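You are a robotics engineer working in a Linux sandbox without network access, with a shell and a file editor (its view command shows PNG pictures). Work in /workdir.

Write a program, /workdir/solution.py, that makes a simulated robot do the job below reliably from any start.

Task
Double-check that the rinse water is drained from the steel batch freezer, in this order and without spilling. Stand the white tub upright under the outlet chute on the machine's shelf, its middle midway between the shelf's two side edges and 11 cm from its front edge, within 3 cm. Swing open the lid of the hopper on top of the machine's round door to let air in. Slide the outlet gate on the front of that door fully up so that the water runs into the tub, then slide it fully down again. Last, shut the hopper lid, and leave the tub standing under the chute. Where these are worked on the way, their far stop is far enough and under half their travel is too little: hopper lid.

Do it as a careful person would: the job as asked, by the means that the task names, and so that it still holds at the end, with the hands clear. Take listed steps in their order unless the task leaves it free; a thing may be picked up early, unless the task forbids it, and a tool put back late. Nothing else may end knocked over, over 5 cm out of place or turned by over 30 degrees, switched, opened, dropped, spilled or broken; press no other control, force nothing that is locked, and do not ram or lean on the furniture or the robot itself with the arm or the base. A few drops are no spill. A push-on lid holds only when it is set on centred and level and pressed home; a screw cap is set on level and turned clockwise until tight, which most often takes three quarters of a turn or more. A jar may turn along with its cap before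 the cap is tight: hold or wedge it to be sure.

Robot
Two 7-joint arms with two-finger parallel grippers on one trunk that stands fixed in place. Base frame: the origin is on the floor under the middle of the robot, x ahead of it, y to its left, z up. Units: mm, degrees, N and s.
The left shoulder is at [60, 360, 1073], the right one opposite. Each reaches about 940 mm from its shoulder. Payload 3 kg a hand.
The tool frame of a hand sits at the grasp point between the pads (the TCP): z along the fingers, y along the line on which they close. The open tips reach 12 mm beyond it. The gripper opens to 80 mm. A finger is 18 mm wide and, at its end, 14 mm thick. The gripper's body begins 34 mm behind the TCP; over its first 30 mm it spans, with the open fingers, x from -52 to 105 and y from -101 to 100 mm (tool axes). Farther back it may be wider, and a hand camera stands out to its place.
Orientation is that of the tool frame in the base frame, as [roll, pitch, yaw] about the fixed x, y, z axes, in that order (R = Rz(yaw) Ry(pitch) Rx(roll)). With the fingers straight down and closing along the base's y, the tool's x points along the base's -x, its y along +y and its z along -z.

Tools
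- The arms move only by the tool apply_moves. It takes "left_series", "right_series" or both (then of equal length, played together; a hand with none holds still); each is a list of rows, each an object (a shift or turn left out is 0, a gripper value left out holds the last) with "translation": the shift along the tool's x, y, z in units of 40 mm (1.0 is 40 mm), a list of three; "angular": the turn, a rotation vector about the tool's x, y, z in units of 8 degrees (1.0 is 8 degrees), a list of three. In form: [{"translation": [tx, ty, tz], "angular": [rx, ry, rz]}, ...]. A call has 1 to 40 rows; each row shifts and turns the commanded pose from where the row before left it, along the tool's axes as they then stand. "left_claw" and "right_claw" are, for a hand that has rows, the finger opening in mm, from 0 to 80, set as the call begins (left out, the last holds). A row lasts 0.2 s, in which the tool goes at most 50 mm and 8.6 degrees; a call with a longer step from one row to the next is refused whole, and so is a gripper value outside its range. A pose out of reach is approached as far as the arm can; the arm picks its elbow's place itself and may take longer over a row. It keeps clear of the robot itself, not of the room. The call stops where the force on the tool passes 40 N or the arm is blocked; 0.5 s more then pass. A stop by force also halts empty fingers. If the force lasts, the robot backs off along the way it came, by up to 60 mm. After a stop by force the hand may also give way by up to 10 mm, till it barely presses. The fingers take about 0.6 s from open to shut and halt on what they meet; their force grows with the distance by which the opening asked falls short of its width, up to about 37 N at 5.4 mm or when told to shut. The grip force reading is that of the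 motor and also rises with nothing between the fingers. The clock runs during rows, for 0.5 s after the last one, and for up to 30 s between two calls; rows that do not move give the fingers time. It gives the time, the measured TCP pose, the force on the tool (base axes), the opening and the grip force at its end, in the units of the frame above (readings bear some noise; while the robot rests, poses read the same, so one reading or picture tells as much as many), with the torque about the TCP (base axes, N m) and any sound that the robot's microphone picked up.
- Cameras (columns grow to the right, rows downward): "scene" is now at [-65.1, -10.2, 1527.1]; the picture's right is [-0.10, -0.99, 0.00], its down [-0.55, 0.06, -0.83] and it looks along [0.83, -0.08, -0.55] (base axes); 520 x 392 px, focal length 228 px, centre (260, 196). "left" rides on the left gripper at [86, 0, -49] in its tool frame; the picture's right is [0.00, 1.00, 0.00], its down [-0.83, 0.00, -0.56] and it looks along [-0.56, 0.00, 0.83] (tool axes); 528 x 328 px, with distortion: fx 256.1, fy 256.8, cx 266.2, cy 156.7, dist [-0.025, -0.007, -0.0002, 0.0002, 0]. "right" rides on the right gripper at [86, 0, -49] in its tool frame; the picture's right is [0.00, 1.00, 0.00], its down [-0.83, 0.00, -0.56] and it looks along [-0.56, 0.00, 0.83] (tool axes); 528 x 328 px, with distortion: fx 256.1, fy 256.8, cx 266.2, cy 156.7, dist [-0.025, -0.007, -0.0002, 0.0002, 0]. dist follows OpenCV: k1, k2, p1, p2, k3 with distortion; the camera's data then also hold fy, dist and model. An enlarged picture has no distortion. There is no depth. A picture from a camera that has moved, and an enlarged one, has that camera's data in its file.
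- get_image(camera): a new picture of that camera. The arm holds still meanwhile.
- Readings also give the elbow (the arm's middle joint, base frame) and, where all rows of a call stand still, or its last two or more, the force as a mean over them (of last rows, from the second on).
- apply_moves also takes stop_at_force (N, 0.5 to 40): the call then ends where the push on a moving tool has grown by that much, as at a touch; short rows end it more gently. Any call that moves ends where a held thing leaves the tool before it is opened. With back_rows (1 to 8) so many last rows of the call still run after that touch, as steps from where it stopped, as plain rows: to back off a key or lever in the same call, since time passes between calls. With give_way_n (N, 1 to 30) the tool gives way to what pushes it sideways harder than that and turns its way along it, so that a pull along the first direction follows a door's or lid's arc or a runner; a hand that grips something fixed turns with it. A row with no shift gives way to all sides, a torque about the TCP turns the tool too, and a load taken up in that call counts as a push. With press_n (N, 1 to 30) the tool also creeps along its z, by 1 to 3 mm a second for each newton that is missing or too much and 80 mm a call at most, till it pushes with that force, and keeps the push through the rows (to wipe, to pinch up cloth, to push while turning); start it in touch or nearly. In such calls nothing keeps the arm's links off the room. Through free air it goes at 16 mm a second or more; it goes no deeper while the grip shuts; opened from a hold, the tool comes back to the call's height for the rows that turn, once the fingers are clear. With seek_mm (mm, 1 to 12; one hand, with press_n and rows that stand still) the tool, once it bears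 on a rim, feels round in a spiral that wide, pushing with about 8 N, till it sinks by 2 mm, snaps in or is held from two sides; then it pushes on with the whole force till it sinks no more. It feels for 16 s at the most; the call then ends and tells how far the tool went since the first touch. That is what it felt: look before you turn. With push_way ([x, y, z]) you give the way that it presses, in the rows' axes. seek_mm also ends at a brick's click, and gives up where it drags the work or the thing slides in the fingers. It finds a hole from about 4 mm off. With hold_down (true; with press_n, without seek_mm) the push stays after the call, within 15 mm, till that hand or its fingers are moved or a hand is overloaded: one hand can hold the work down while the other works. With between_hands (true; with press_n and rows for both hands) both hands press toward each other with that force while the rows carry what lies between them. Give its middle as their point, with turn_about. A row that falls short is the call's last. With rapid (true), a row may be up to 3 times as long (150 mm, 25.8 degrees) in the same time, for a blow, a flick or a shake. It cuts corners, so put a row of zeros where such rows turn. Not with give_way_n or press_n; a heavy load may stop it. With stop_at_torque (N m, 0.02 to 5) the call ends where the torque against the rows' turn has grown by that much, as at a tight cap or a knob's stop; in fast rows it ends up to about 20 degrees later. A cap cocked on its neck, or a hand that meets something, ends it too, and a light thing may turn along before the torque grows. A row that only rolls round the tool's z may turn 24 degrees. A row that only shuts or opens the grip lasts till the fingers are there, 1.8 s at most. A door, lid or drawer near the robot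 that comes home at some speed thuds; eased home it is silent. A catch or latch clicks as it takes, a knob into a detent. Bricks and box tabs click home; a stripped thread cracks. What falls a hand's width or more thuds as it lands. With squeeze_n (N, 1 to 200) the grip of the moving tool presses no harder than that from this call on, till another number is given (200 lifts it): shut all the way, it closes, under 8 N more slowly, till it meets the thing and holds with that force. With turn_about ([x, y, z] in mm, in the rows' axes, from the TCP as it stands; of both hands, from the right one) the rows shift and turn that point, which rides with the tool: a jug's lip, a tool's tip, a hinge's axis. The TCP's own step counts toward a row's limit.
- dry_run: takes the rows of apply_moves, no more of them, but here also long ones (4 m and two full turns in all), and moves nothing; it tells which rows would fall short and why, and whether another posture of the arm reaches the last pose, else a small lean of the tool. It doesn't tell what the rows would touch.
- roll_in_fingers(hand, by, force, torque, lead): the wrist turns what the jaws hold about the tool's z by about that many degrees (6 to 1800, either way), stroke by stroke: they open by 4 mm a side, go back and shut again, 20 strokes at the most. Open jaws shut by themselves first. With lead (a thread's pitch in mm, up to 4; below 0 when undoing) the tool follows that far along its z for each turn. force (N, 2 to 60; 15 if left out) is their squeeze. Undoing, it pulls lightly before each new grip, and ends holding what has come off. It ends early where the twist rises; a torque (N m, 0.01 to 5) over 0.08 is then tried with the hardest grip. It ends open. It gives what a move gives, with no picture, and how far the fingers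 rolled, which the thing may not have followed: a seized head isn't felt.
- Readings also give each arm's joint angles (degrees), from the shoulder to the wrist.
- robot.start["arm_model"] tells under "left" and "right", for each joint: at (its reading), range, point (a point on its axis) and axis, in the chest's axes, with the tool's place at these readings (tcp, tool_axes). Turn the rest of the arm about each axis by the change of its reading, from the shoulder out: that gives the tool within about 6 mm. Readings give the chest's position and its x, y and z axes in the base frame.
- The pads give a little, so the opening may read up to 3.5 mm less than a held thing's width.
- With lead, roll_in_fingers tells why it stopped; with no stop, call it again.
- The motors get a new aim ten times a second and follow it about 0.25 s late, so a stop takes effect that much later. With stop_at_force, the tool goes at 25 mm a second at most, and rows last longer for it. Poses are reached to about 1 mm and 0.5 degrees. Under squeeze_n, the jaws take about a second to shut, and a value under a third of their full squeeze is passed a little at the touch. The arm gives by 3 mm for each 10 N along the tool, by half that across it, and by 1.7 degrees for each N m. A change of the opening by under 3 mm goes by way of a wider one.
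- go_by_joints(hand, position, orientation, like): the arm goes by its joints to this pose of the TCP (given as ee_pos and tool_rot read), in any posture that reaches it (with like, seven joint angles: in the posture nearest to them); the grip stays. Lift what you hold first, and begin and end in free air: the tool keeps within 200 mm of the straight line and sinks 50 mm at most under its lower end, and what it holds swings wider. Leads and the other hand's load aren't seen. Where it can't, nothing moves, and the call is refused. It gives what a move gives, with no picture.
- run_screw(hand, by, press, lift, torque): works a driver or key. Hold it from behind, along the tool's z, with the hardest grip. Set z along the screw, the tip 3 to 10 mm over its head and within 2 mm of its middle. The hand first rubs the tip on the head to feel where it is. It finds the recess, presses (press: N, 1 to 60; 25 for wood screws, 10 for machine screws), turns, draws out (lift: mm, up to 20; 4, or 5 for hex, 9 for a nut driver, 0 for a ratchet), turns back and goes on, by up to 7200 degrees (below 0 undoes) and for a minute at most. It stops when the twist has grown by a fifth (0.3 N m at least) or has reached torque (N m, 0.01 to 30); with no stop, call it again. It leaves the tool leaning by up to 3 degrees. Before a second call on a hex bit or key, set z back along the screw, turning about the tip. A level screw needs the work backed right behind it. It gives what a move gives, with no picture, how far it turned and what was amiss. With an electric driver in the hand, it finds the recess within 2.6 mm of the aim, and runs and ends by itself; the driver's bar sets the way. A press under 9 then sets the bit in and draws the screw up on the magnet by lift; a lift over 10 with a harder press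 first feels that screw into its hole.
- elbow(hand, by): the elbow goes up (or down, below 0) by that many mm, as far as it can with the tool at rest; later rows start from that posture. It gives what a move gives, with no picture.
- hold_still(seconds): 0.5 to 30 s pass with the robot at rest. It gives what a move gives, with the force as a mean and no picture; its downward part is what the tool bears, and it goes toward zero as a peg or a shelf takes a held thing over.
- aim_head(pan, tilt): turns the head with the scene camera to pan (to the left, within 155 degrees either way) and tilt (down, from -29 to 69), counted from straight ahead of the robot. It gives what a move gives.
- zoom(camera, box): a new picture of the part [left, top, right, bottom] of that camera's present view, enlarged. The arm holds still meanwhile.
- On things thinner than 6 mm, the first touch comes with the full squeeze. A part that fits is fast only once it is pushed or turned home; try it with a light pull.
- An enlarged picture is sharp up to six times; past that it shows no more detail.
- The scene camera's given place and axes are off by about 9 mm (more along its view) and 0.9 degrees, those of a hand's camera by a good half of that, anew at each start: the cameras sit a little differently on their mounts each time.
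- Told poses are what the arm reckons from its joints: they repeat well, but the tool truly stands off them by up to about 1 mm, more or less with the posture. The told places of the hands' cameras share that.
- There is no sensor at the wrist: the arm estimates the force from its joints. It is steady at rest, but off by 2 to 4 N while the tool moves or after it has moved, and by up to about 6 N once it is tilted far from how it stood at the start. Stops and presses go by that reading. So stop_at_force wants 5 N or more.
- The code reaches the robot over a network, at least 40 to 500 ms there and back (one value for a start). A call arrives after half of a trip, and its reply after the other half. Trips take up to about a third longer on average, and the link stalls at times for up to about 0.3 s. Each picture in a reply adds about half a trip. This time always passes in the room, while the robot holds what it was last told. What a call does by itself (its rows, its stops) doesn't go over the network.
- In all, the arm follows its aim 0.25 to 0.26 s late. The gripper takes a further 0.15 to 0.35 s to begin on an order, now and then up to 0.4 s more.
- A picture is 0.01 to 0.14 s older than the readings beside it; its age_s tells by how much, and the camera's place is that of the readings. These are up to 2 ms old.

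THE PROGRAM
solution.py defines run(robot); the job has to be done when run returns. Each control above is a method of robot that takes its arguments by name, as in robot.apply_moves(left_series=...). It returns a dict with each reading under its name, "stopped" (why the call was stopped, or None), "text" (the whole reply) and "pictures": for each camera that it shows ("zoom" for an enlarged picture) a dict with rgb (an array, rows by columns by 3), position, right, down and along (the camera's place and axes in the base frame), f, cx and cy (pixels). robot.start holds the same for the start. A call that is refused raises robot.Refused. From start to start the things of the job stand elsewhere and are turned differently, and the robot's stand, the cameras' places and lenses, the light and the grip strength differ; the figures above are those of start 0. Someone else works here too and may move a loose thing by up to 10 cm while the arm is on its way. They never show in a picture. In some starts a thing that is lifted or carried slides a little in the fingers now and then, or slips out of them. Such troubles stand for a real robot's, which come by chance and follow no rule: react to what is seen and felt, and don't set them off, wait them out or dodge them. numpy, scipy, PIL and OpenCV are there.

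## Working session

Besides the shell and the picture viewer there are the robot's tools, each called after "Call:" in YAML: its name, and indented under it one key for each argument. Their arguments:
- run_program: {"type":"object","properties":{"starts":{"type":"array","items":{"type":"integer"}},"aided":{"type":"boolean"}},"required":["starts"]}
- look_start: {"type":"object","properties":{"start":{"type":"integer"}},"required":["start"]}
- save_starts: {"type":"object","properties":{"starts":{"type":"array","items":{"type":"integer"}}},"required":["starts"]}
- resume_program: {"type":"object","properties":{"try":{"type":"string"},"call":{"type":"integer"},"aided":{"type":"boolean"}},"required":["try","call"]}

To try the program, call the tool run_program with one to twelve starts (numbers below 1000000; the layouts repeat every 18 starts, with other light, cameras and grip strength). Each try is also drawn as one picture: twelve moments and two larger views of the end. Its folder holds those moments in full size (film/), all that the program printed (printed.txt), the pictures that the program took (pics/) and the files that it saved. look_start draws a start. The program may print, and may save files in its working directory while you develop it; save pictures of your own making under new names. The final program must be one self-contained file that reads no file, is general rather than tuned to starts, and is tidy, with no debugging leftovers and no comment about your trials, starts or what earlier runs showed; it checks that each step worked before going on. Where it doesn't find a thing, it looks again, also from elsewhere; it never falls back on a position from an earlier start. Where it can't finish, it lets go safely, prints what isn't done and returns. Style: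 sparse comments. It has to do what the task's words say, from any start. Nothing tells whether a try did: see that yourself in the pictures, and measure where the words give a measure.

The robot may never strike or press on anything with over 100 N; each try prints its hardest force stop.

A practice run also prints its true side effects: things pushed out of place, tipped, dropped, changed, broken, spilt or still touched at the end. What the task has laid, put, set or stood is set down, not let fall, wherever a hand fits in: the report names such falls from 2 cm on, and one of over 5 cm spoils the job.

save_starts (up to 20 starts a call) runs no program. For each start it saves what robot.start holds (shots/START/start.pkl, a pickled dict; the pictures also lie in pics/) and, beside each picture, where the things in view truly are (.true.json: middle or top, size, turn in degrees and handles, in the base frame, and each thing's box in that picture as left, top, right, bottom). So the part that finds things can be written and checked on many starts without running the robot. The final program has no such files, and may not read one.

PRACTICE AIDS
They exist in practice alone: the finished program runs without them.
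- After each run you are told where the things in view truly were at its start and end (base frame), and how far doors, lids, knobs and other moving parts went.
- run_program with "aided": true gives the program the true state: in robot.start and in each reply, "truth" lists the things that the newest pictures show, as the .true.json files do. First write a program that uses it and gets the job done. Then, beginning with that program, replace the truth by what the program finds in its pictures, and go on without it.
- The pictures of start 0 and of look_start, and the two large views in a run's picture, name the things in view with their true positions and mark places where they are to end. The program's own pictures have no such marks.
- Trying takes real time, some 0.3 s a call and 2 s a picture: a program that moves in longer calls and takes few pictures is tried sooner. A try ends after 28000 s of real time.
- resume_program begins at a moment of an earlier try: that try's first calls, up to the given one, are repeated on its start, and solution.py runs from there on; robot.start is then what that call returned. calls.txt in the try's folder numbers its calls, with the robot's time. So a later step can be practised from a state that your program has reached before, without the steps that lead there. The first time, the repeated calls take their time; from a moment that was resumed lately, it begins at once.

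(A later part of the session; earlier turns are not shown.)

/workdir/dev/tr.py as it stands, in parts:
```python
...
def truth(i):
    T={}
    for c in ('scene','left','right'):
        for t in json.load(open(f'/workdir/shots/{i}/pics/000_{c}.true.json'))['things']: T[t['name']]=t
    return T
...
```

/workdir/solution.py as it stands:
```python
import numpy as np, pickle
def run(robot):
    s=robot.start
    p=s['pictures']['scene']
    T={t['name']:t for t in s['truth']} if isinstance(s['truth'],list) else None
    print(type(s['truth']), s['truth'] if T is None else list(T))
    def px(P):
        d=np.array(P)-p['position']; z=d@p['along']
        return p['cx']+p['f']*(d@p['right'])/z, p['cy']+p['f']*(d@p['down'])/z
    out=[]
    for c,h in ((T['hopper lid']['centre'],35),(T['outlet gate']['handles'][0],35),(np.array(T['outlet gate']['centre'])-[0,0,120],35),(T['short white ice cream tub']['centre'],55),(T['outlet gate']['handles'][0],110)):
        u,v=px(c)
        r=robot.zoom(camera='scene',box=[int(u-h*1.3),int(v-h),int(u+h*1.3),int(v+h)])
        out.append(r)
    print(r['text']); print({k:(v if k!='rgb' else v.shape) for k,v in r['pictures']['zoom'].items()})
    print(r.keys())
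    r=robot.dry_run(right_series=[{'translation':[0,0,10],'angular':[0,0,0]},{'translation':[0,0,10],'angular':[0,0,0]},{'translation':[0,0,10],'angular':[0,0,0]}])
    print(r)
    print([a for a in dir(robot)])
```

Call:
run_program:
  starts: [0,11,14]
  aided: true

```text
start 0: the program ran to its end; ended at 3 s after 6 calls; force stops 0; side effects: none; picture: runs/002_start0/film.png
truly, at the start (base frame, mm): short white ice cream tub middle [561.0, 83.0, 638.0], turned 39.0 degrees; batch freezer shelf top [589.0, -2.0, 530.0], turned -45.0 degrees; hopper lid middle [641.0, 50.0, 1340.0], turned to -0.0 degrees (shut 0.0, open 102.0); outlet gate middle [635.0, 43.0, 1074.0], slid to -0.0 (shut 0.0, open 62.0); upper left door latch middle [608.0, 189.0, 1229.0], turned to -0.0 degrees (shut 0.0, open 110.0); blue pack of wipes middle [678.0, 391.0, 1439.0], turned -35.0 degrees; model ice cream cone middle [704.0, 264.0, 1450.0], turned -45.0 degrees
truly, at the end (base frame, mm): short white ice cream tub middle [561.0, 83.0, 638.0], turned 39.0 degrees; batch freezer shelf top [589.0, -2.0, 530.0], turned -45.0 degrees; hopper lid middle [641.0, 50.0, 1340.0], turned to -0.0 degrees (shut 0.0, open 102.0); outlet gate middle [635.0, 43.0, 1074.0], slid to -0.0 (shut 0.0, open 62.0); cold key middle [562.0, 279.0, 1300.0], slid to -0.0 (shut 0.0, open 2.0); faster key middle [562.0, 279.0, 1319.0], slid to -0.0 (shut 0.0, open 2.0); green start key middle [562.0, 279.0, 1282.0], slid to -0.0 (shut 0.0, open 2.0); temperature key middle [576.0, 265.0, 1300.0], slid to -0.0 (shut 0.0, open 2.0); slower key middle [576.0, 265.0, 1319.0], slid to -0.0 (shut 0.0, open 2.0); red stop key middle [576.0, 265.0, 1282.0], slid to -0.0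 (shut 0.0, open 2.0); upper left door latch middle [608.0, 189.0, 1229.0], turned to -0.0 degrees (shut 0.0, open 110.0); blue pack of wipes middle [678.0, 391.0, 1439.0], turned -35.0 degrees; model ice cream cone middle [704.0, 264.0, 1450.0], turned -45.0 degrees
truly, parts that move: hopper lid turns from 0 (shut) to 102 (open) degrees: -0 at the start, -0 to -0 on the way, -0 at the end; outlet gate slides from 0 (shut) to 62 (open) mm: -0 at the start, -0 to -0 on the way, -0 at the end; upper left door latch turns from 0 (shut) to 110 (open) degrees: -0 at the start, -0 to -0 on the way, -0 at the end; cold key slides from 0 (shut) to 2 (open) mm: -0 at the start, -0 to -0 on the way, -0 at the end; faster key slides from 0 (shut) to 2 (open) mm: -0 at the start, -0 to -0 on the way, -0 at the end; green start key slides from 0 (shut) to 2 (open) mm: -0 at the start, -0 to -0 on the way, -0 at the end; temperature key slides from 0 (shut) to 2 (open) mm: -0 at the start, -0 to -0 on the way, -0 at the end; slower key slides from 0 (shut) to 2 (open) mm: -0 at the start, -0 to -0 on the way, -0 at the end
00.0], 'yaw': -45.0}, {'name': 'hopper lid', 'centre': [641.0, 50.0, 1340.0], 'handles': [[590.0, -1.0, 1340.0]], 'moves': 'turns', 'axis': [-0.71, 0.71, 0.0], 'pivot': [690.0, 99.0, 1340.0], 'now': -0.0, 'shut_open': [0.0, 102.0]}, {'name': 'outlet gate', 'centre': [635.0, 43.0, 1074.0], 'handles': [[607.0, 16.0, 1133.0]], 'moves': 'slides', 'axis': [0.0, 0.0, 1.0], 'now': -0.0, 'shut_open': [0.0, 62.0]}, {'name': 'cold key', 'centre': [562.0, 279.0, 1300.0], 'handles': [[560.0, 278.0, 1300.0]], 'moves': 'slides', 'axis': [0.71, 0.71, 0.0], 'now': -0.0, 'shut_open': [0.0, 2.0]}, {'name': 'faster key', 'centre': [562.0, 279.0, 1319.0], 'handles': [[560.0, 278.0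, 1319.0]], 'moves': 'slides', 'axis': [0.71, 0.71, 0.0], 'now': -0.0, 'shut_open': [0.0, 2.0]}, {'name': 'green start key', 'centre': [562.0, 279.0, 1282.0], 'handles': [[560.0, 278.0, 1282.0]], 'moves': 'slides', 'axis': [0.71, 0.71, 0.0], 'now': -0.0, 'shut_open': [0.0, 2.0]}, {'name': 'temperature key', 'centre': [576.0, 265.0, 1300.0], 'handles': [[574.0, 264.0, 1300.0]], 'moves': 'slides', 'axis': [0.71, 0.71, 0.0], 'now': -0.0, 'shut_open': [0.0, 2.0]}, {'name': 'slower key', 'centre': [576.0, 265.0, 1319.0], 'handles': [[574.0, 264.0, 1319.0]], 'moves': 'slides', 'axis': [0.71, 0.71, 0.0], 'now': -0.0, 'shut_open': [0.0, 2.0]}, {'name': 'red stop key', 'centre': [576.0, 265.0, 1282.0], 'handles': [[574.0, 264.0, 1282.0]], 'moves': 'slides', 'axis': [0.71, 0.71, 0.0], 'now': -0.0, 'shut_open': [0.0, 2.0]}, {'name': 'upper left door latch', 'centre': [608.0, 189.0, 1229.0], 'handles': [[598.0, 184.0, 1233.0]], 'moves': 'turns', 'axis': [-0.71, -0.71, 0.0], 'pivot': [631.0, 218.0, 1233.0], 'now': -0.0, 'shut_open': [0.0, 110.0]}, {'name': 'blue pack of wipes', 'centre': [678.0, 391.0, 1439.0], 'size': [135.0, 90.0, 92.0], 'yaw': -35.0, 'tilt': 0, 'foot_top_z': [1393.0, 1485.0]}, {'name': 'model ice cream cone', 'centre': [704.0, 264.0, 1450.0], 'size': [72.0, 72.0, 114.0], 'yaw': -45.0, 'tilt': 0, 'foot_top_z': [1393.0, 1507.0]}], 'pictures': {}}
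['Refused', '__class__', '__delattr__', '__dict__', '__dir__', '__doc__', '__eq__', '__firstlineno__', '__format__', '__ge__', '__getattr__', '__getattribute__', '__getstate__', '__gt__', '__hash__', '__init__', '__init_subclass__', '__le__', '__lt__', '__module__', '__ne__', '__new__', '__reduce__', '__reduce_ex__', '__repr__', '__setattr__', '__sizeof__', '__static_attributes__', '__str__', '__subclasshook__', '__weakref__', '_answer', '_n', 'start']

start 11: the program ran to its end; ended at 1 s after 6 calls; force stops 0; side effects: none; picture: runs/002_start11/film.png
truly, at the start (base frame, mm): short white ice cream tub middle [669.0, -48.0, 638.0], turned 115.0 degrees; hopper lid middle [689.0, -68.0, 1340.0], turned to -0.0 degrees (shut 0.0, open 102.0); outlet gate middle [679.0, -68.0, 1074.0], slid to -0.0 (shut 0.0, open 62.0); upper right door latch middle [763.0, -190.0, 1229.0], turned to 0.0 degrees (shut 0.0, open 110.0); upper left door latch middle [763.0, 54.0, 1229.0], turned to -0.0 degrees (shut 0.0, open 110.0); barrel door middle [756.0, -73.0, 1098.0], turned to 0.0 degrees (shut 0.0, open 100.0); lower right door latch middle [763.0, -190.0, 985.0], turned to 0.0 degrees (shut 0.0, open 110.0); blue pack of wipes middle [900.0, 97.0, 1439.0], turned -80.0 degrees
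truly, at the end (base frame, mm): short white ice cream tub middle [669.0, -48.0, 638.0], turned 115.0 degrees; hopper lid middle [689.0, -68.0, 1340.0], turned to -0.0 degrees (shut 0.0, open 102.0); outlet gate middle [679.0, -68.0, 1074.0], slid to -0.0 (shut 0.0, open 62.0); upper right door latch middle [763.0, -190.0, 1229.0], turned to 0.0 degrees (shut 0.0, open 110.0); cold key middle [795.0, 151.0, 1300.0], slid to -0.0 (shut 0.0, open 2.0); faster key middle [795.0, 151.0, 1319.0], slid to -0.0 (shut 0.0, open 2.0); green start key middle [795.0, 151.0, 1282.0], slid to -0.0 (shut 0.0, open 2.0); temperature key middle [795.0, 131.0, 1300.0], slid to -0.0 (shut 0.0, open 2.0); slower key middle [795.0, 131.0, 1319.0], slid to -0.0 (shut 0.0, open 2.0); red stop key middle [795.0, 131.0, 1282.0], slid to -0.0 (shut 0.0, open 2.0); upper left door latch middle [763.0, 54.0, 1229.0], turned to -0.0 degrees (shut 0.0, open 110.0); barrel door middle [756.0, -73.0, 1098.0], turned to 0.0 degrees (shut 0.0, open 100.0); lower right door latch middle [763.0, -190.0, 985.0], turned to 0.0 degrees (shut 0.0, open 110.0); blue pack of wipes middle [900.0, 97.0, 1439.0], turned -80.0 degrees
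truly, parts that move: hopper lid turns from 0 (shut) to 102 (open) degrees: -0 at the start, -0 to -0 on the way, -0 at the end; outlet gate slides from 0 (shut) to 62 (open) mm: -0 at the start, -0 to -0 on the way, -0 at the end; upper right door latch turns from 0 (shut) to 110 (open) degrees: 0 at the start, 0 to 0 on the way, 0 at the end; upper left door latch turns from 0 (shut) to 110 (open) degrees: -0 at the start, -0 to -0 on the way, -0 at the end; barrel door turns from 0 (shut) to 100 (open) degrees: 0 at the start, 0 to 0 on the way, 0 at the end; lower right door latch turns from 0 (shut) to 110 (open) degrees: 0 at the start, 0 to 0 on the way, 0 at the end; temperature key slides from 0 (shut) to 2 (open) mm: -0 at the start, -0 to -0 on the way, -0 at the end; red stop key slides from 0 (shut) to 2 (open) mm: -0 at the start, -0 to -0 on the way, -0 at the end
s': [[753.0, -194.0, 1233.0]], 'moves': 'turns', 'axis': [-1.0, 0.0, 0.0], 'pivot': [800.0, -194.0, 1233.0], 'now': 0.0, 'shut_open': [0.0, 110.0]}, {'name': 'cold key', 'centre': [795.0, 151.0, 1300.0], 'handles': [[792.0, 151.0, 1300.0]], 'moves': 'slides', 'axis': [1.0, 0.0, 0.0], 'now': -0.0, 'shut_open': [0.0, 2.0]}, {'name': 'faster key', 'centre': [795.0, 151.0, 1319.0], 'handles': [[792.0, 151.0, 1319.0]], 'moves': 'slides', 'axis': [1.0, 0.0, 0.0], 'now': -0.0, 'shut_open': [0.0, 2.0]}, {'name': 'green start key', 'centre': [795.0, 151.0, 1282.0], 'handles': [[792.0, 151.0, 1282.0]], 'moves': 'slides', 'axis': [1.0, 0.0, 0.0], 'now': -0.0, 'shut_open': [0.0, 2.0]}, {'name': 'temperature key', 'centre': [795.0, 131.0, 1300.0], 'handles': [[792.0, 131.0, 1300.0]], 'moves': 'slides', 'axis': [1.0, 0.0, 0.0], 'now': -0.0, 'shut_open': [0.0, 2.0]}, {'name': 'slower key', 'centre': [795.0, 131.0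, 1319.0], 'handles': [[792.0, 131.0, 1319.0]], 'moves': 'slides', 'axis': [1.0, 0.0, 0.0], 'now': -0.0, 'shut_open': [0.0, 2.0]}, {'name': 'red stop key', 'centre': [795.0, 131.0, 1282.0], 'handles': [[792.0, 131.0, 1282.0]], 'moves': 'slides', 'axis': [1.0, 0.0, 0.0], 'now': -0.0, 'shut_open': [0.0, 2.0]}, {'name': 'upper left door latch', 'centre': [763.0, 54.0, 1229.0], 'handles': [[753.0, 58.0, 1233.0]], 'moves': 'turns', 'axis': [-1.0, 0.0, 0.0], 'pivot': [800.0, 58.0, 1233.0], 'now': -0.0, 'shut_open': [0.0, 110.0]}, {'name': 'barrel door', 'centre': [756.0, -73.0, 1098.0], 'handles': [[776.0, 62.0, 1107.0]], 'moves': 'turns', 'axis': [0.0, 0.0, 1.0], 'pivot': [778.0, -250.0, 1107.0], 'now': 0.0, 'shut_open': [0.0, 100.0]}, {'name': 'lower right door latch', 'centre': [763.0, -190.0, 985.0], 'handles': [[753.0, -194.0, 981.0]], 'moves': 'turns', 'axis': [-1.0, 0.0, 0.0], 'pivot': [800.0, -194.0, 981.0], 'now': 0.0, 'shut_open': [0.0, 110.0]}, {'name': 'blue pack of wipes', 'centre': [900.0, 97.0, 1439.0], 'size': [135.0, 90.0, 92.0], 'yaw': -80.0, 'tilt': 0, 'foot_top_z': [1393.0, 1485.0]}], 'pictures': {}}
['Refused', '__class__', '__delattr__', '__dict__', '__dir__', '__doc__', '__eq__', '__firstlineno__', '__format__', '__ge__', '__getattr__', '__getattribute__', '__getstate__', '__gt__', '__hash__', '__init__', '__init_subclass__', '__le__', '__lt__', '__module__', '__ne__', '__new__', '__reduce__', '__reduce_ex__', '__repr__', '__setattr__', '__sizeof__', '__static_attributes__', '__str__', '__subclasshook__', '__weakref__', '_answer', '_n', 'start']

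start 14: the program ran to its end; ended at 2 s after 6 calls; force stops 0; side effects: none; picture: runs/002_start14/film.png
truly, at the start (base frame, mm): short white ice cream tub middle [651.0, 11.0, 638.0], turned 107.0 degrees; hopper lid middle [651.0, -40.0, 1340.0], turned to -0.0 degrees (shut 0.0, open 102.0); outlet gate middle [645.0, -34.0, 1074.0], slid to -0.0 (shut 0.0, open 62.0); upper right door latch middle [618.0, -179.0, 1229.0], turned to 0.0 degrees (shut 0.0, open 110.0)
truly, at the end (base frame, mm): short white ice cream tub middle [651.0, 11.0, 638.0], turned 107.0 degrees; hopper lid middle [651.0, -40.0, 1340.0], turned to -0.0 degrees (shut 0.0, open 102.0); outlet gate middle [645.0, -34.0, 1074.0], slid to -0.0 (shut 0.0, open 62.0); upper right door latch middle [618.0, -179.0, 1229.0], turned to 0.0 degrees (shut 0.0, open 110.0); cold key middle [880.0, 39.0, 1300.0], slid to -0.0 (shut 0.0, open 2.0); faster key middle [880.0, 39.0, 1319.0], slid to -0.0 (shut 0.0, open 2.0); green start key middle [880.0, 39.0, 1282.0], slid to -0.0 (shut 0.0, open 2.0); temperature key middle [866.0, 25.0, 1300.0], slid to -0.0 (shut 0.0, open 2.0); slower key middle [866.0, 25.0, 1319.0], slid to -0.0 (shut 0.0, open 2.0)
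truly, parts that move: hopper lid turns from 0 (shut) to 102 (open) degrees: -0 at the start, -0 to -0 on the way, -0 at the end; outlet gate slides from 0 (shut) to 62 (open) mm: -0 at the start, -0 to -0 on the way, -0 at the end; upper right door latch turns from 0 (shut) to 110 (open) degrees: 0 at the start, 0 to 0 on the way, 0 at the end; cold key slides from 0 (shut) to 2 (open) mm: -0 at the start, -0 to -0 on the way, -0 at the end; faster key slides from 0 (shut) to 2 (open) mm: -0 at the start, -0 to -0 on the way, -0 at the end; green start key slides from 0 (shut) to 2 (open) mm: -0 at the start, -0 to -0 on the way, -0 at the end; temperature key slides from 0 (shut) to 2 (open) mm: -0 at the start, -0 to -0 on the way, -0 at the end; slower key slides from 0 (shut) to 2 (open) mm: -0 at the start, -0 to -0 on the way, -0 at the end
ould fall short: row 3 (row 3: joint 2, 3 at its end (1 is at the shoulder); short by 258.0 mm and 0.0 degrees; no clear posture reaches the last pose from here)', 'right hand would fall short': 'row 3 (row 3: joint 2, 3 at its end (1 is at the shoulder); short by 258.0 mm and 0.0 degrees; no clear posture reaches the last pose from here)', 'truth': [{'name': 'short white ice cream tub', 'centre': [651.0, 11.0, 638.0], 'size': [214.0, 211.0, 215.0], 'yaw': 107.0, 'tilt': 0, 'foot_top_z': [530.0, 745.0]}, {'name': 'hopper lid', 'centre': [651.0, -40.0, 1340.0], 'handles': [[600.0, 11.0, 1340.0]], 'moves': 'turns', 'axis': [0.71, 0.71, 0.0], 'pivot': [700.0, -89.0, 1340.0], 'now': -0.0, 'shut_open': [0.0, 102.0]}, {'name': 'outlet gate', 'centre': [645.0, -34.0, 1074.0], 'handles': [[617.0, -6.0, 1133.0]], 'moves': 'slides', 'axis': [0.0, 0.0, 1.0], 'now': -0.0, 'shut_open': [0.0, 62.0]}, {'name': 'upper right door latch', 'centre':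 [618.0, -179.0, 1229.0], 'handles': [[608.0, -175.0, 1233.0]], 'moves': 'turns', 'axis': [-0.71, 0.71, 0.0], 'pivot': [641.0, -208.0, 1233.0], 'now': 0.0, 'shut_open': [0.0, 110.0]}, {'name': 'cold key', 'centre': [880.0, 39.0, 1300.0], 'handles': [[879.0, 41.0, 1300.0]], 'moves': 'slides', 'axis': [0.71, -0.71, 0.0], 'now': -0.0, 'shut_open': [0.0, 2.0]}, {'name': 'faster key', 'centre': [880.0, 39.0, 1319.0], 'handles': [[879.0, 41.0, 1319.0]], 'moves': 'slides', 'axis': [0.71, -0.71, 0.0], 'now': -0.0, 'shut_open': [0.0, 2.0]}, {'name': 'green start key', 'centre': [880.0, 39.0, 1282.0], 'handles': [[879.0, 41.0, 1282.0]], 'moves': 'slides', 'axis': [0.71, -0.71, 0.0], 'now': -0.0, 'shut_open': [0.0, 2.0]}, {'name': 'temperature key', 'centre': [866.0, 25.0, 1300.0], 'handles': [[865.0, 27.0, 1300.0]], 'moves': 'slides', 'axis': [0.71, -0.71, 0.0], 'now': -0.0, 'shut_open': [0.0, 2.0]}, {'name': 'slower key', 'centre': [866.0, 25.0, 1319.0], 'handles': [[865.0, 27.0, 1319.0]], 'moves': 'slides', 'axis': [0.71, -0.71, 0.0], 'now': -0.0, 'shut_open': [0.0, 2.0]}], 'pictures': {}}
['Refused', '__class__', '__delattr__', '__dict__', '__dir__', '__doc__', '__eq__', '__firstlineno__', '__format__', '__ge__', '__getattr__', '__getattribute__', '__getstate__', '__gt__', '__hash__', '__init__', '__init_subclass__', '__le__', '__lt__', '__module__', '__ne__', '__new__', '__reduce__', '__reduce_ex__', '__repr__', '__setattr__', '__sizeof__', '__static_attributes__', '__str__', '__subclasshook__', '__weakref__', '_answer', '_n', 'start']
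```

```bash
cd /workdir; ls runs/002_start0 runs/002_start0/pics; cut -c1-600 runs/002_start0/printed.txt | head -30; cat runs/002_start0/calls.txt; cat > dev/tile.py <<'E'
import sys, cv2, numpy as np
out=sys.argv[1]; n=int(sys.argv[2]); sc=float(sys.argv[3]); ims=[cv2.imread(f) for f in sys.argv[4:]]
ims=[cv2.resize(i,None,fx=sc,fy=sc,interpolation=cv2.INTER_AREA if sc<1 else cv2.INTER_CUBIC) for i in ims]
H=max(i.shape[0] for i in ims);W=max(i.shape[1] for i in ims)
m=np.zeros((H*((len(ims)+n-1)//n),W*n,3),np.uint8)
for j,im in enumerate(ims): m[j//n*H:j//n*H+im.shape[0], j%n*W:j%n*W+im.shape[1]]=im
cv2.imwrite(out,m)
E
python3 dev/tile.py dev/a.png 3 1 runs/002_start{0,11,14}/pics/*1_zoom.png runs/002_start{0,11,14}/pics/*2_zoom.png
```

```text
runs/002_start0:
calls.txt
film
film.png
pics
printed.txt
solution.py

runs/002_start0/pics:
000_left.json
000_left.png
000_right.json
000_right.png
000_scene.json
000_scene.png
001_zoom.json
001_zoom.png
002_zoom.json
002_zoom.png
003_zoom.json
003_zoom.png
004_zoom.json
004_zoom.png
005_zoom.json
005_zoom.png
<class 'list'> ['short white ice cream tub', 'batch freezer shelf', 'hopper lid', 'outlet gate', 'upper left door latch', 'blue pack of wipes', 'model ice cream cone']
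1.78 times; it has an f, cx and cy of its own
{'position': array([ -65.1,  -10.2, 1527.1]), 'right': array([-0.1019, -0.9948,  0.    ]), 'down': array([-0.5493,  0.0563, -0.8337]), 'along': array([ 0.8294, -0.0849, -0.5522]), 'f': 405.5, 'cx': 309.9, 'cy': 217.4, 'age_s': 0.03, 'rgb': (392, 520, 3)}
dict_keys(['stopped', 'text', '1.78 times; it has an f, cx and cy of its own', 'truth', 'pictures'])
{'stopped': None, 'text': 'right hand would fall short: row 3 (row 3: joint 2 at its end (1 is at the shoulder); short by 258.0 mm and 0.0 degrees; no clear posture reaches the last pose from here)', 'right hand would fall short': 'row 3 (row 3: joint 2 at its end (1 is at the shoulder); short by 258.0 mm and 0.0 degrees; no clear posture reaches the last pose from here)', 'truth': [{'name': 'short white ice cream tub', 'centre': [561.0, 83.0, 638.0], 'size': [214.0, 211.0, 215.0], 'yaw': 39.0, 'tilt': 0, 'foot_top_z': [530.0, 745.0]}, {'name': 'batch freezer shelf', 'top': [589.0, -2.0, 530.0
['Refused', '__class__', '__delattr__', '__dict__', '__dir__', '__doc__', '__eq__', '__firstlineno__', '__format__', '__ge__', '__getattr__', '__getattribute__', '__getstate__', '__gt__', '__hash__', '__init__', '__init_subclass__', '__le__', '__lt__', '__module__', '__ne__', '__new__', '__reduce__', '__reduce_ex__', '__repr__', '__setattr__', '__sizeof__', '__static_attributes__', '__str__', '__subclasshook__', '__weakref__', '_answer', '_n', 'start']
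1 0.2 s zoom
2 0.7 s zoom
3 1.1 s zoom
4 1.6 s zoom
5 2.1 s zoom
6 2.6 s dry_run
```

View /workdir/dev/a.png

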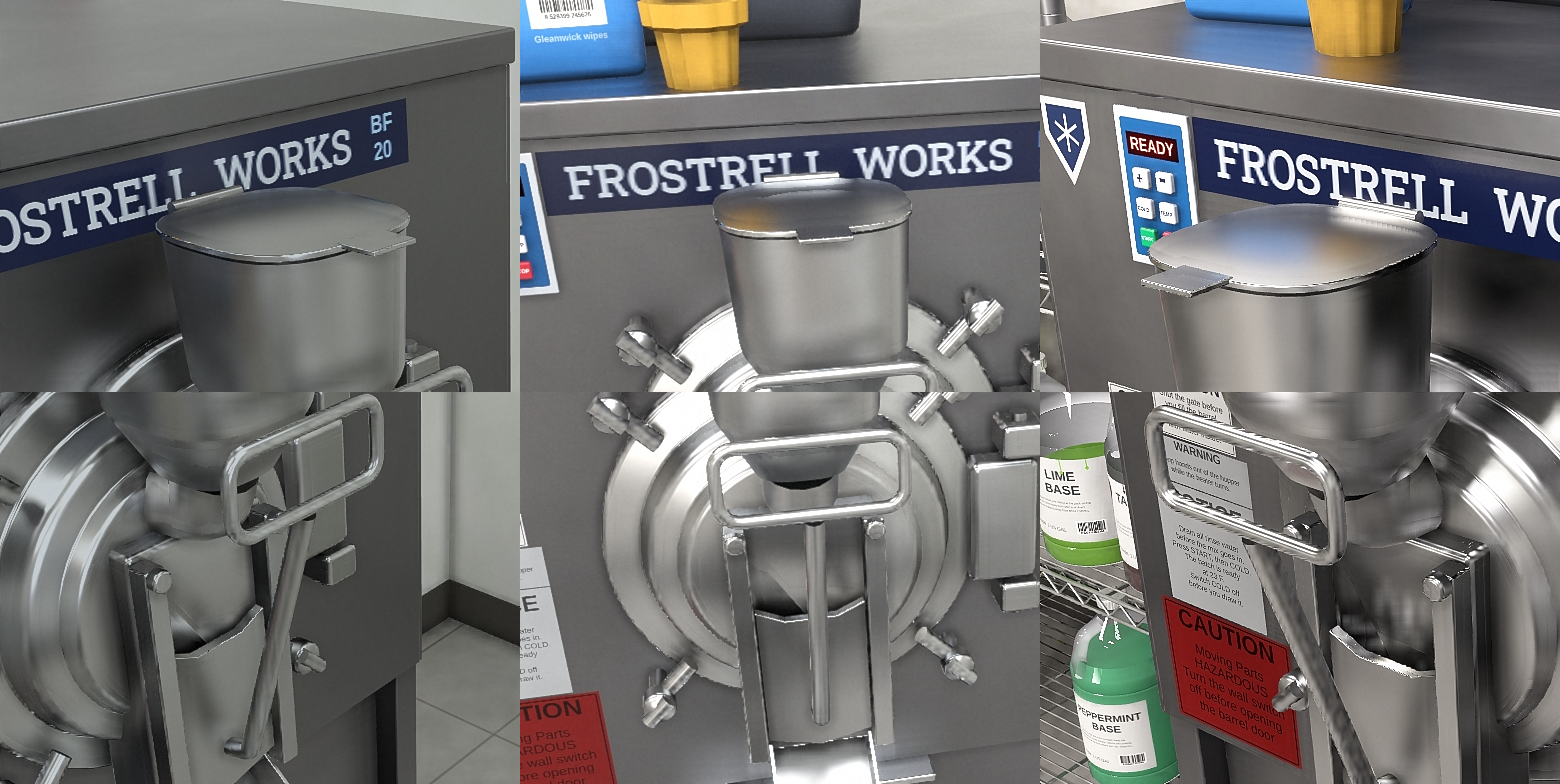

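```bash
cd /workdir; python3 dev/tile.py dev/b.png 3 1 runs/002_start{0,11,14}/pics/*5_zoom.png runs/002_start{0,11,14}/pics/*4_zoom.png
```

```text
(no output)
```

View /workdir/dev/b.png

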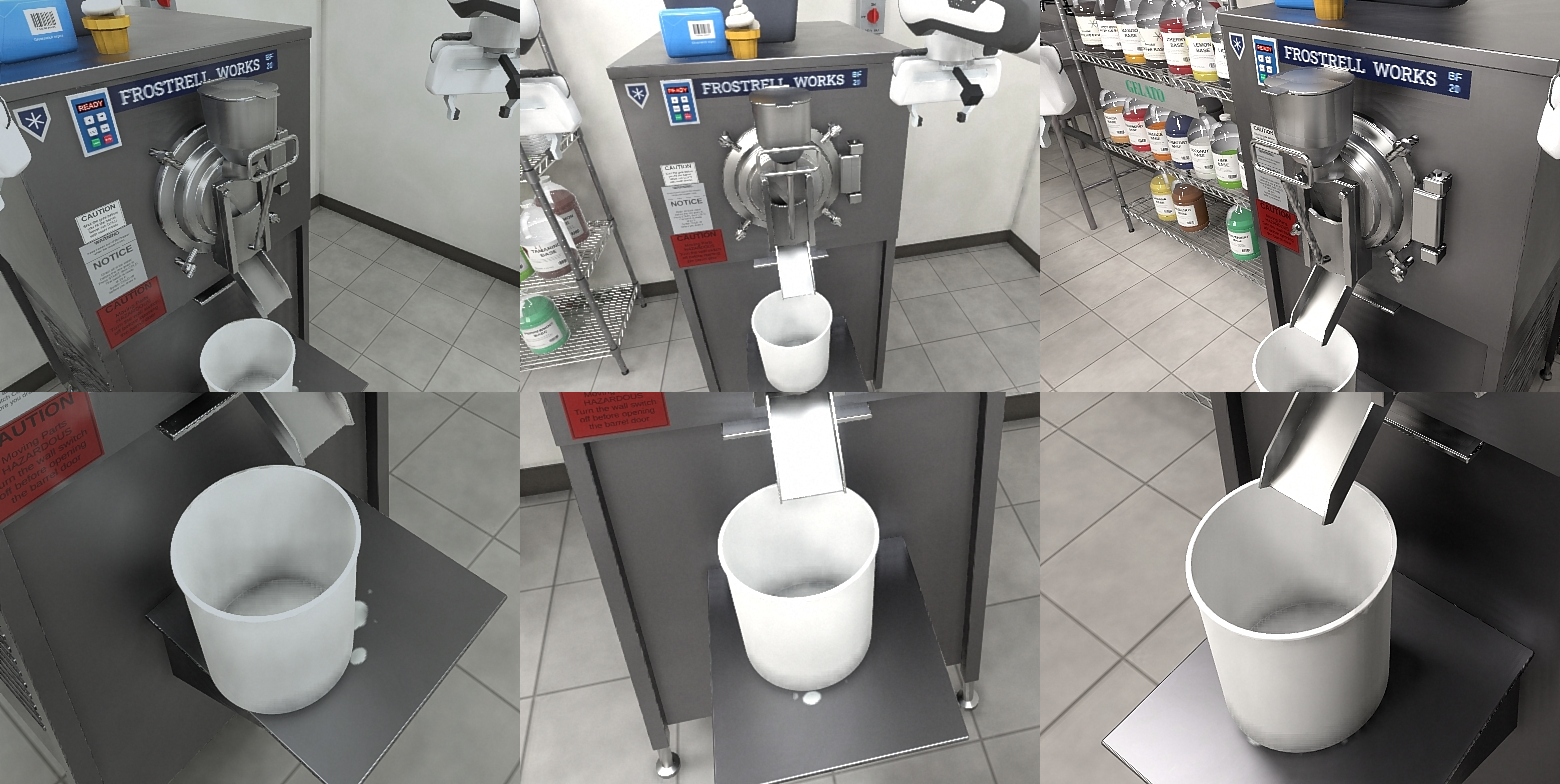

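```bash
cd /workdir; cat > dev/lib0.py <<'E'
import numpy as np, pickle, cv2
from scipy.spatial.transform import Rotation as Rot
from scipy.optimize import least_squares

def unit(v):
    v=np.asarray(v,float); return v/np.linalg.norm(v)
def rotv(v): return cv2.Rodrigues(np.asarray(v,float))[0]
def pose(R,p):
    T=np.eye(4); T[:3,:3]=R; T[:3,3]=p; return T
def tool(p,z,x):
    z=unit(z); x=unit(np.asarray(x,float)-np.dot(x,z)*z)
    return pose(np.c_[x,np.cross(z,x),z],p)
def RZ(d): return rotv([0,0,np.radians(d)])
def RX(d): return rotv([np.radians(d),0,0])
def RY(d): return rotv([0,np.radians(d),0])
CAM=pose(np.c_[[0,1,0],unit([-0.8276,0,-0.5613]),unit([-0.5613,0,0.8276])],[86,0,-49])
def look(eye,at,up):
    z=unit(np.subtract(at,eye)); d=-unit(np.asarray(up,float)-np.dot(up,z)*z)
    return pose(np.c_[np.cross(d,z),d,z],eye)@np.linalg.inv(CAM)

class Kin:
    def __init__(s,start,side):
        m=start['arm_model'][side]
        s.at=np.array(m['at']); s.lim=np.array(m['range']); c=np.array(start['chest position'])
        s.pt=np.array(m['point'])+c; s.ax=np.array([unit(a) for a in m['axis']])
        s.T0=pose(Rot.from_matrix(np.array(m['tool_axes']).T).as_matrix(),np.array(m['tcp'])+c)
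    def fk(s,q):
        R=np.eye(3); t=np.zeros(3); P=[];A=[]
        for a,p,d in zip(s.ax,s.pt,np.radians(q-s.at)):
            P.append(R@p+t); A.append(R@a)
            r=rotv(a*d); t=t+R@(p-r@p); R=R@r
        return pose(R,t)@s.T0,np.array(P),np.array(A)
    def ik(s,T,q0,n=60,centre=0.0):
        q=np.array(q0,float); mid=s.lim.mean(1); half=(s.lim[:,1]-s.lim[:,0])/2
        for i in range(n):
            F,P,A=s.fk(q)
            e=np.r_[(T[:3,3]-F[:3,3])/300,Rot.from_matrix(T[:3,:3]@F[:3,:3].T).as_rotvec()]
            if np.abs(e).max()<1e-3 and (centre==0 or i>n-10): break
            J=np.r_[np.cross(A,F[:3,3]-P).T/300,A.T]
            Ji=J.T@np.linalg.inv(J@J.T+1e-3*np.eye(6))
            dq=Ji@e
            if centre and i<n-10: dq+=(np.eye(7)-Ji@J)@(-centre*((q-mid)/half)**3)
            dq*=min(1,0.4/np.abs(dq).max())
            q=np.clip(q+np.degrees(dq),s.lim[:,0]+2,s.lim[:,1]-2)
        return q,np.abs(e).max()*300
    def margin(s,q): return np.minimum(q-s.lim[:,0],s.lim[:,1]-q).min()

def true_frame(things):
    l=[t for t in things if t['name']=='hopper lid'][0]
    ax=np.array(l['axis']); R=RZ(np.degrees(np.arctan2(-ax[1],-ax[0])))
    return pose(R,np.array(l['pivot'])-R@[0,143,810])
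def reading(r,side): return pose(Rot.from_euler('xyz',r[side+'_tool_rot'],degrees=True).as_matrix(),r[side+'_ee_pos'])
def rows_between(A,B,step=40,turn=7,n=None):
    w=Rot.from_matrix(A[:3,:3].T@B[:3,:3]).as_rotvec(); d=B[:3,3]-A[:3,3]
    n=n or max(1,int(np.ceil(max(np.linalg.norm(d)/step,np.degrees(np.linalg.norm(w))/turn))))
    return [pose(A[:3,:3]@rotv(w*k/n),A[:3,3]+d*k/n) for k in range(1,n+1)]
def series(A,Ts):
    out=[]
    for B in Ts:
        D=np.linalg.inv(A)@B
        out.append({'translation':(D[:3,3]/40).tolist(),'angular':(Rot.from_matrix(D[:3,:3]).as_rotvec(degrees=True)/8).tolist()}); A=B
    return out
E
cat > dev/t1.py <<'E'
import sys; sys.path.insert(0,'dev')
from lib0 import *; from tr import truth
np.set_printoptions(precision=0,suppress=True,linewidth=160)
s=pickle.load(open('shots/0/start.pkl','rb')); M=true_frame(list(truth(0).values())); K=Kin(s,'right'); Mi=np.linalg.inv(M)
views=[((200,-200,850),(0,120,720),(0,0,-1)),((60,-230,800),(0,120,720),(0,0,-1)),((60,-230,800),(0,120,720),(1,0,0)),((60,-230,800),(0,120,720),(-1,0,0)),((60,-230,800),(0,120,720),(0,0,1)),
((300,0,700),(0,50,700),(0,1,0)),((300,0,700),(0,50,700),(0,-1,0)),((300,0,700),(0,50,700),(0,0,-1)),((300,0,700),(0,50,700),(0,0,1)),((-250,-100,700),(0,50,700),(0,-1,0)),((-250,-100,700),(0,50,700),(0,1,0)),((0,-250,500),(0,50,250),(0,0,-1))]
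for v in views:
    T=M@look(*v); q=K.at
    A=K.fk(q)[0]; worst=0;mm=99
    for B in rows_between(A,T):
        q,e=K.ik(B,q,n=20,centre=0.1); worst=max(worst,e); mm=min(mm,K.margin(q))
    P=K.fk(q)[1]
    print(v,q,round(worst),round(mm),(Mi@T)[:3,3],(Mi@np.r_[P[3],1])[:3],(Mi@np.r_[P[5],1])[:3])
E
python3 dev/t1.py
```

```text
((200, -200, 850), (0, 120, 720), (0, 0, -1)) [ 11.  -1.  -5.  81.  35.  87. -69.] 0 75 [ 148. -117.  862.] [ -72. -569.  861.] [ 158. -287. 1009.]
((60, -230, 800), (0, 120, 720), (0, 0, -1)) [ 21. -25.  -1. 118.  28.  53. -44.] 0 56 [  44. -135.  823.] [-144. -683.  864.] [  15. -330.  931.]
((60, -230, 800), (0, 120, 720), (1, 0, 0)) [-16. -41.  26. 144. -64. -20. -19.] 0 13 [   2. -152.  782.] [-269. -668.  831.] [  -8. -375.  804.]
((60, -230, 800), (0, 120, 720), (-1, 0, 0)) [  9. -12.  -8. 119.  80.  85.  -7.] 0 55 [  88. -138.  779.] [-103. -622.  869.] [ 168. -340.  837.]
((60, -230, 800), (0, 120, 720), (0, 0, 1)) [ 27. -29. -12. 150. 136.  62.  34.] 0 24 [  47. -154.  738.] [-131. -710.  859.] [  36. -379.  730.]
((300, 0, 700), (0, 50, 700), (0, 1, 0)) [  7.  22. -10.  91.  92.  95. 117.] 210 2 [205. -28. 700.] [  10. -485.  807.] [ 299. -230.  734.]
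((300, 0, 700), (0, 50, 700), (0, -1, 0)) [-11.  87. 105.  31.   3. 136.  18.] 179 12 [220.  58. 700.] [  96. -386.  584.] [335. -80. 639.]
((300, 0, 700), (0, 50, 700), (0, 0, -1)) [-16.  59.  69.  34.   2. 114. -85.] 59 28 [212.  15. 744.] [  93. -421.  679.] [ 325. -137.  819.]
((300, 0, 700), (0, 50, 700), (0, 0, 1)) [ -4.  92.  91.  13.  35. 113. 104.] 38 6 [212.  15. 656.] [  62. -357.  535.] [355. -96. 522.]
((-250, -100, 700), (0, 50, 700), (0, -1, 0)) [ 53.  31.  27.  81. -90. 128.  23.] 0 51 [-196.  -17.  700.] [-191. -411.  778.] [-407.  -86.  735.]
((-250, -100, 700), (0, 50, 700), (0, 1, 0)) [-25. -43.  81. 146.  46. -31.  96.] 44 2 [-151.  -92.  700.] [-341. -619.  784.] [-230. -284.  612.]
((0, -250, 500), (0, 50, 250), (0, 0, -1)) [ 20. -11.  10. 146.  12.  30. -24.] 0 28 [  -0. -154.  477.] [-126. -604.  869.] [ -36. -288.  653.]
```

```bash
cd /workdir; cat > dev/exp1.py <<'E'

def run(robot):
    s=robot.start; M=true_frame(s['truth']); Mi=np.linalg.inv(M)
    side='right' if M[1,1]>-0.2 else 'left'; sg=1 if side=='right' else -1
    st={'r':s}; log=[]
    def go(T,**k):
        A=reading(st['r'],side)
        st['r']=r=robot.apply_moves(**{side+'_series':series(A,rows_between(A,T))},**k)
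        print(np.round(r[side+'_joint angles']),np.round(reading(r,side)[:3,3]-T[:3,3],1),r['stopped'],list(r['pictures']),r['clock'])
        return r
    def zoom(p,P,half):
        d=(M@np.r_[P,1])[:3]-p['position']; z=d@p['along']
        u,v=p['cx']+p['f']*(d@p['right'])/z, p['cy']+p['f']*(d@p['down'])/z
        h=half*p['f']/z; w=h*528/328
        u=np.clip(u,w,528-w); v=np.clip(v,h,328-h)
        return robot.zoom(camera=side,box=[int(u-w),int(v-h),int(u+w),int(v+h)])['pictures']['zoom']
    views=[((200,-200,850),(0,120,720),(0,0,-1)),((20,-130,980),(0,90,780),(0,0,-1)),((60,-230,800),(0,120,720),(0,0,-1)),((60,-230,800),(0,120,720),(-1,0,0)),((230,-120,700),(0,70,680),(-1,0,-0.5)),((0,-250,680),(0,120,680),(-1,0,0)),((-170,-200,720),(0,100,680),(0,0,-1)),((-170,-220,520),(0,60,400),(0,0,-1)),((170,-220,480),(0,60,300),(0,0,-1))]
    for e,a,u in views:
        m=np.array([sg,1,1]); T=M@look(m*e,m*a,m*u)
        r=go(T)
        p=robot.get_image(camera=side)['pictures'][side]
        zs=[zoom(p,P,h) for P,h in (([[0,60,790],70],[[0,20,630],70],[[0,100,700],150]) if e[2]>600 else ([[0,60,350],80],[[0,0,100],150]))]
        log.append((reading(r,side),p,zs))
    print(r['text'])
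    pickle.dump((M,log),open('survey.pkl','wb'))
E
cat dev/lib0.py dev/exp1.py > solution.py
```

```text
(no output)
```

Call:
run_program:
  starts: [0]
  aided: true

```text
start 0: the program ran to its end; ended at 43 s after 43 calls; force stops 0; side effects: none; picture: runs/003_start0/film.png
truly, at the start (base frame, mm): short white ice cream tub middle [561.0, 83.0, 638.0], turned 39.0 degrees; batch freezer shelf top [589.0, -2.0, 530.0], turned -45.0 degrees; hopper lid middle [641.0, 50.0, 1340.0], turned to -0.0 degrees (shut 0.0, open 102.0); outlet gate middle [635.0, 43.0, 1074.0], slid to -0.0 (shut 0.0, open 62.0); upper left door latch middle [608.0, 189.0, 1229.0], turned to -0.0 degrees (shut 0.0, open 110.0); blue pack of wipes middle [678.0, 391.0, 1439.0], turned -35.0 degrees; model ice cream cone middle [704.0, 264.0, 1450.0], turned -45.0 degrees
truly, at the end (base frame, mm): short white ice cream tub middle [561.0, 83.0, 638.0], turned 39.0 degrees; batch freezer shelf top [589.0, -2.0, 530.0], turned -45.0 degrees; hopper lid middle [641.0, 50.0, 1340.0], turned to -0.0 degrees (shut 0.0, open 102.0); outlet gate middle [635.0, 43.0, 1074.0], slid to -0.0 (shut 0.0, open 62.0); lower right door latch middle [780.0, 17.0, 985.0], turned to 0.0 degrees (shut 0.0, open 110.0); barrel door middle [692.0, 94.0, 1098.0], turned to 0.0 degrees (shut 0.0, open 100.0); upper left door latch middle [608.0, 189.0, 1229.0], turned to -0.0 degrees (shut 0.0, open 110.0); blue pack of wipes middle [678.0, 391.0, 1439.0], turned -35.0 degrees; lower left door latch middle [608.0, 189.0, 985.0], turned to -0.0 degrees (shut 0.0, open 110.0); model ice cream cone middle [704.0, 264.0, 1450.0], turned -45.0 degrees
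truly, parts that move: hopper lid turns from 0 (shut) to 102 (open) degrees: -0 at the start, -0 to -0 on the way, -0 at the end; outlet gate slides from 0 (shut) to 62 (open) mm: -0 at the start, -0 to -0 on the way, -0 at the end; upper left door latch turns from 0 (shut) to 110 (open) degrees: -0 at the start, -0 to -0 on the way, -0 at the end; barrel door turns from 0 (shut) to 100 (open) degrees: 0 at the start, 0 to 0 on the way, 0 at the end; faster key slides from 0 (shut) to 2 (open) mm: -0 at the start, -0 to -0 on the way, -0 at the end; green start key slides from 0 (shut) to 2 (open) mm: -0 at the start, -0 to -0 on the way, -0 at the end; upper right door latch turns from 0 (shut) to 110 (open) degrees: 0 at the start, 0 to 0 on the way, 0 at the end; cold key slides from 0 (shut) to 2 (open) mm: -0 at the start, -0 to -0 on the way, -0 at the end
[ 11.  -1.  -5.  81.  34.  87. -69.] [0.1 0.4 0. ] None [] 3.3
[ 23.  24.   4.  28.   9. 112. -24.] [  7.7 -35.2 -21.3] None [] 7.3
[ 29. -26.  -7. 118.  24.  52. -42.] [ 0.  -0.5 -1.3] None [] 11.5
[ 30. -14. -26. 119.  77.  81.  -6.] [-0.1 -0.8  1.6] None [] 17.0
[  6.  54. -22.  27.  87. 130. -34.] [-2.5  0.6  1.1] None [] 21.8
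[ 34. -22. -26. 143.  93.  67. -34.] [ 2.2  0.6 -1.5] None [] 27.4
[ -5. -45.  45. 135.  17.  34.  17.] [-0.1 -1.  -0.1] None [] 33.0
[ -8. -33.  59. 152.  18.  18.  24.] [0.4 0.6 0.4] None [] 37.2
[ 20.   0.  -5. 132.  38.  41. -90.] [ 0.2 -0.1  0.2] None [] 41.5
clock: 41.5
left_ee_pos: [339.6, 360.0, 1306.0]
left_tool_rot: [-180.0, 0.0, 180.0]
left_force: [1.0, 1.3, 0.0]
left_torque: [0.02, 0.07, 0.09]
left_width: 79.9
left_grip_force: 0.0
left_joint angles: [3.3, -45.4, -1.8, 123.6, -1.3, 101.9, 1.8]
left_elbow: [-107.0, 372.0, 1353.9]
right_ee_pos: [577.2, -181.9, 1005.7]
right_tool_rot: [179.9, 27.1, -103.7]
right_force: [1.1, 0.2, 1.1]
right_torque: [0.0, 0.25, -0.02]
right_width: 79.9
right_grip_force: 0.2
right_joint angles: [19.6, 0.4, -5.0, 132.1, 38.1, 40.7, -89.6]
right_elbow: [142.0, -338.8, 1388.2]
right joints allow a turn about the tool's z of: [200.0, -110.0]
chest position: [0.0, 0.1, 1073.1]
chest axes: [[1.0, 0.0, 0.0001], [0.0, 1.0, -0.0001], [-0.0001, 0.0001, 1.0]]
head pan, tilt: [-5.8, 33.5]
```

```bash
cd /workdir; ls runs/003_start0; python3 dev/tile.py dev/a.png 3 1 runs/003_start0/pics/0[0-9][1-9]_right.png runs/003_start0/pics/0[1-9]0_right.png 2>/dev/null || python3 dev/tile.py dev/a.png 3 1 $(ls runs/003_start0/pics/*_right.png | tail -9)
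```

```text
calls.txt
film
film.png
pics
printed.txt
solution.py
survey.pkl
```

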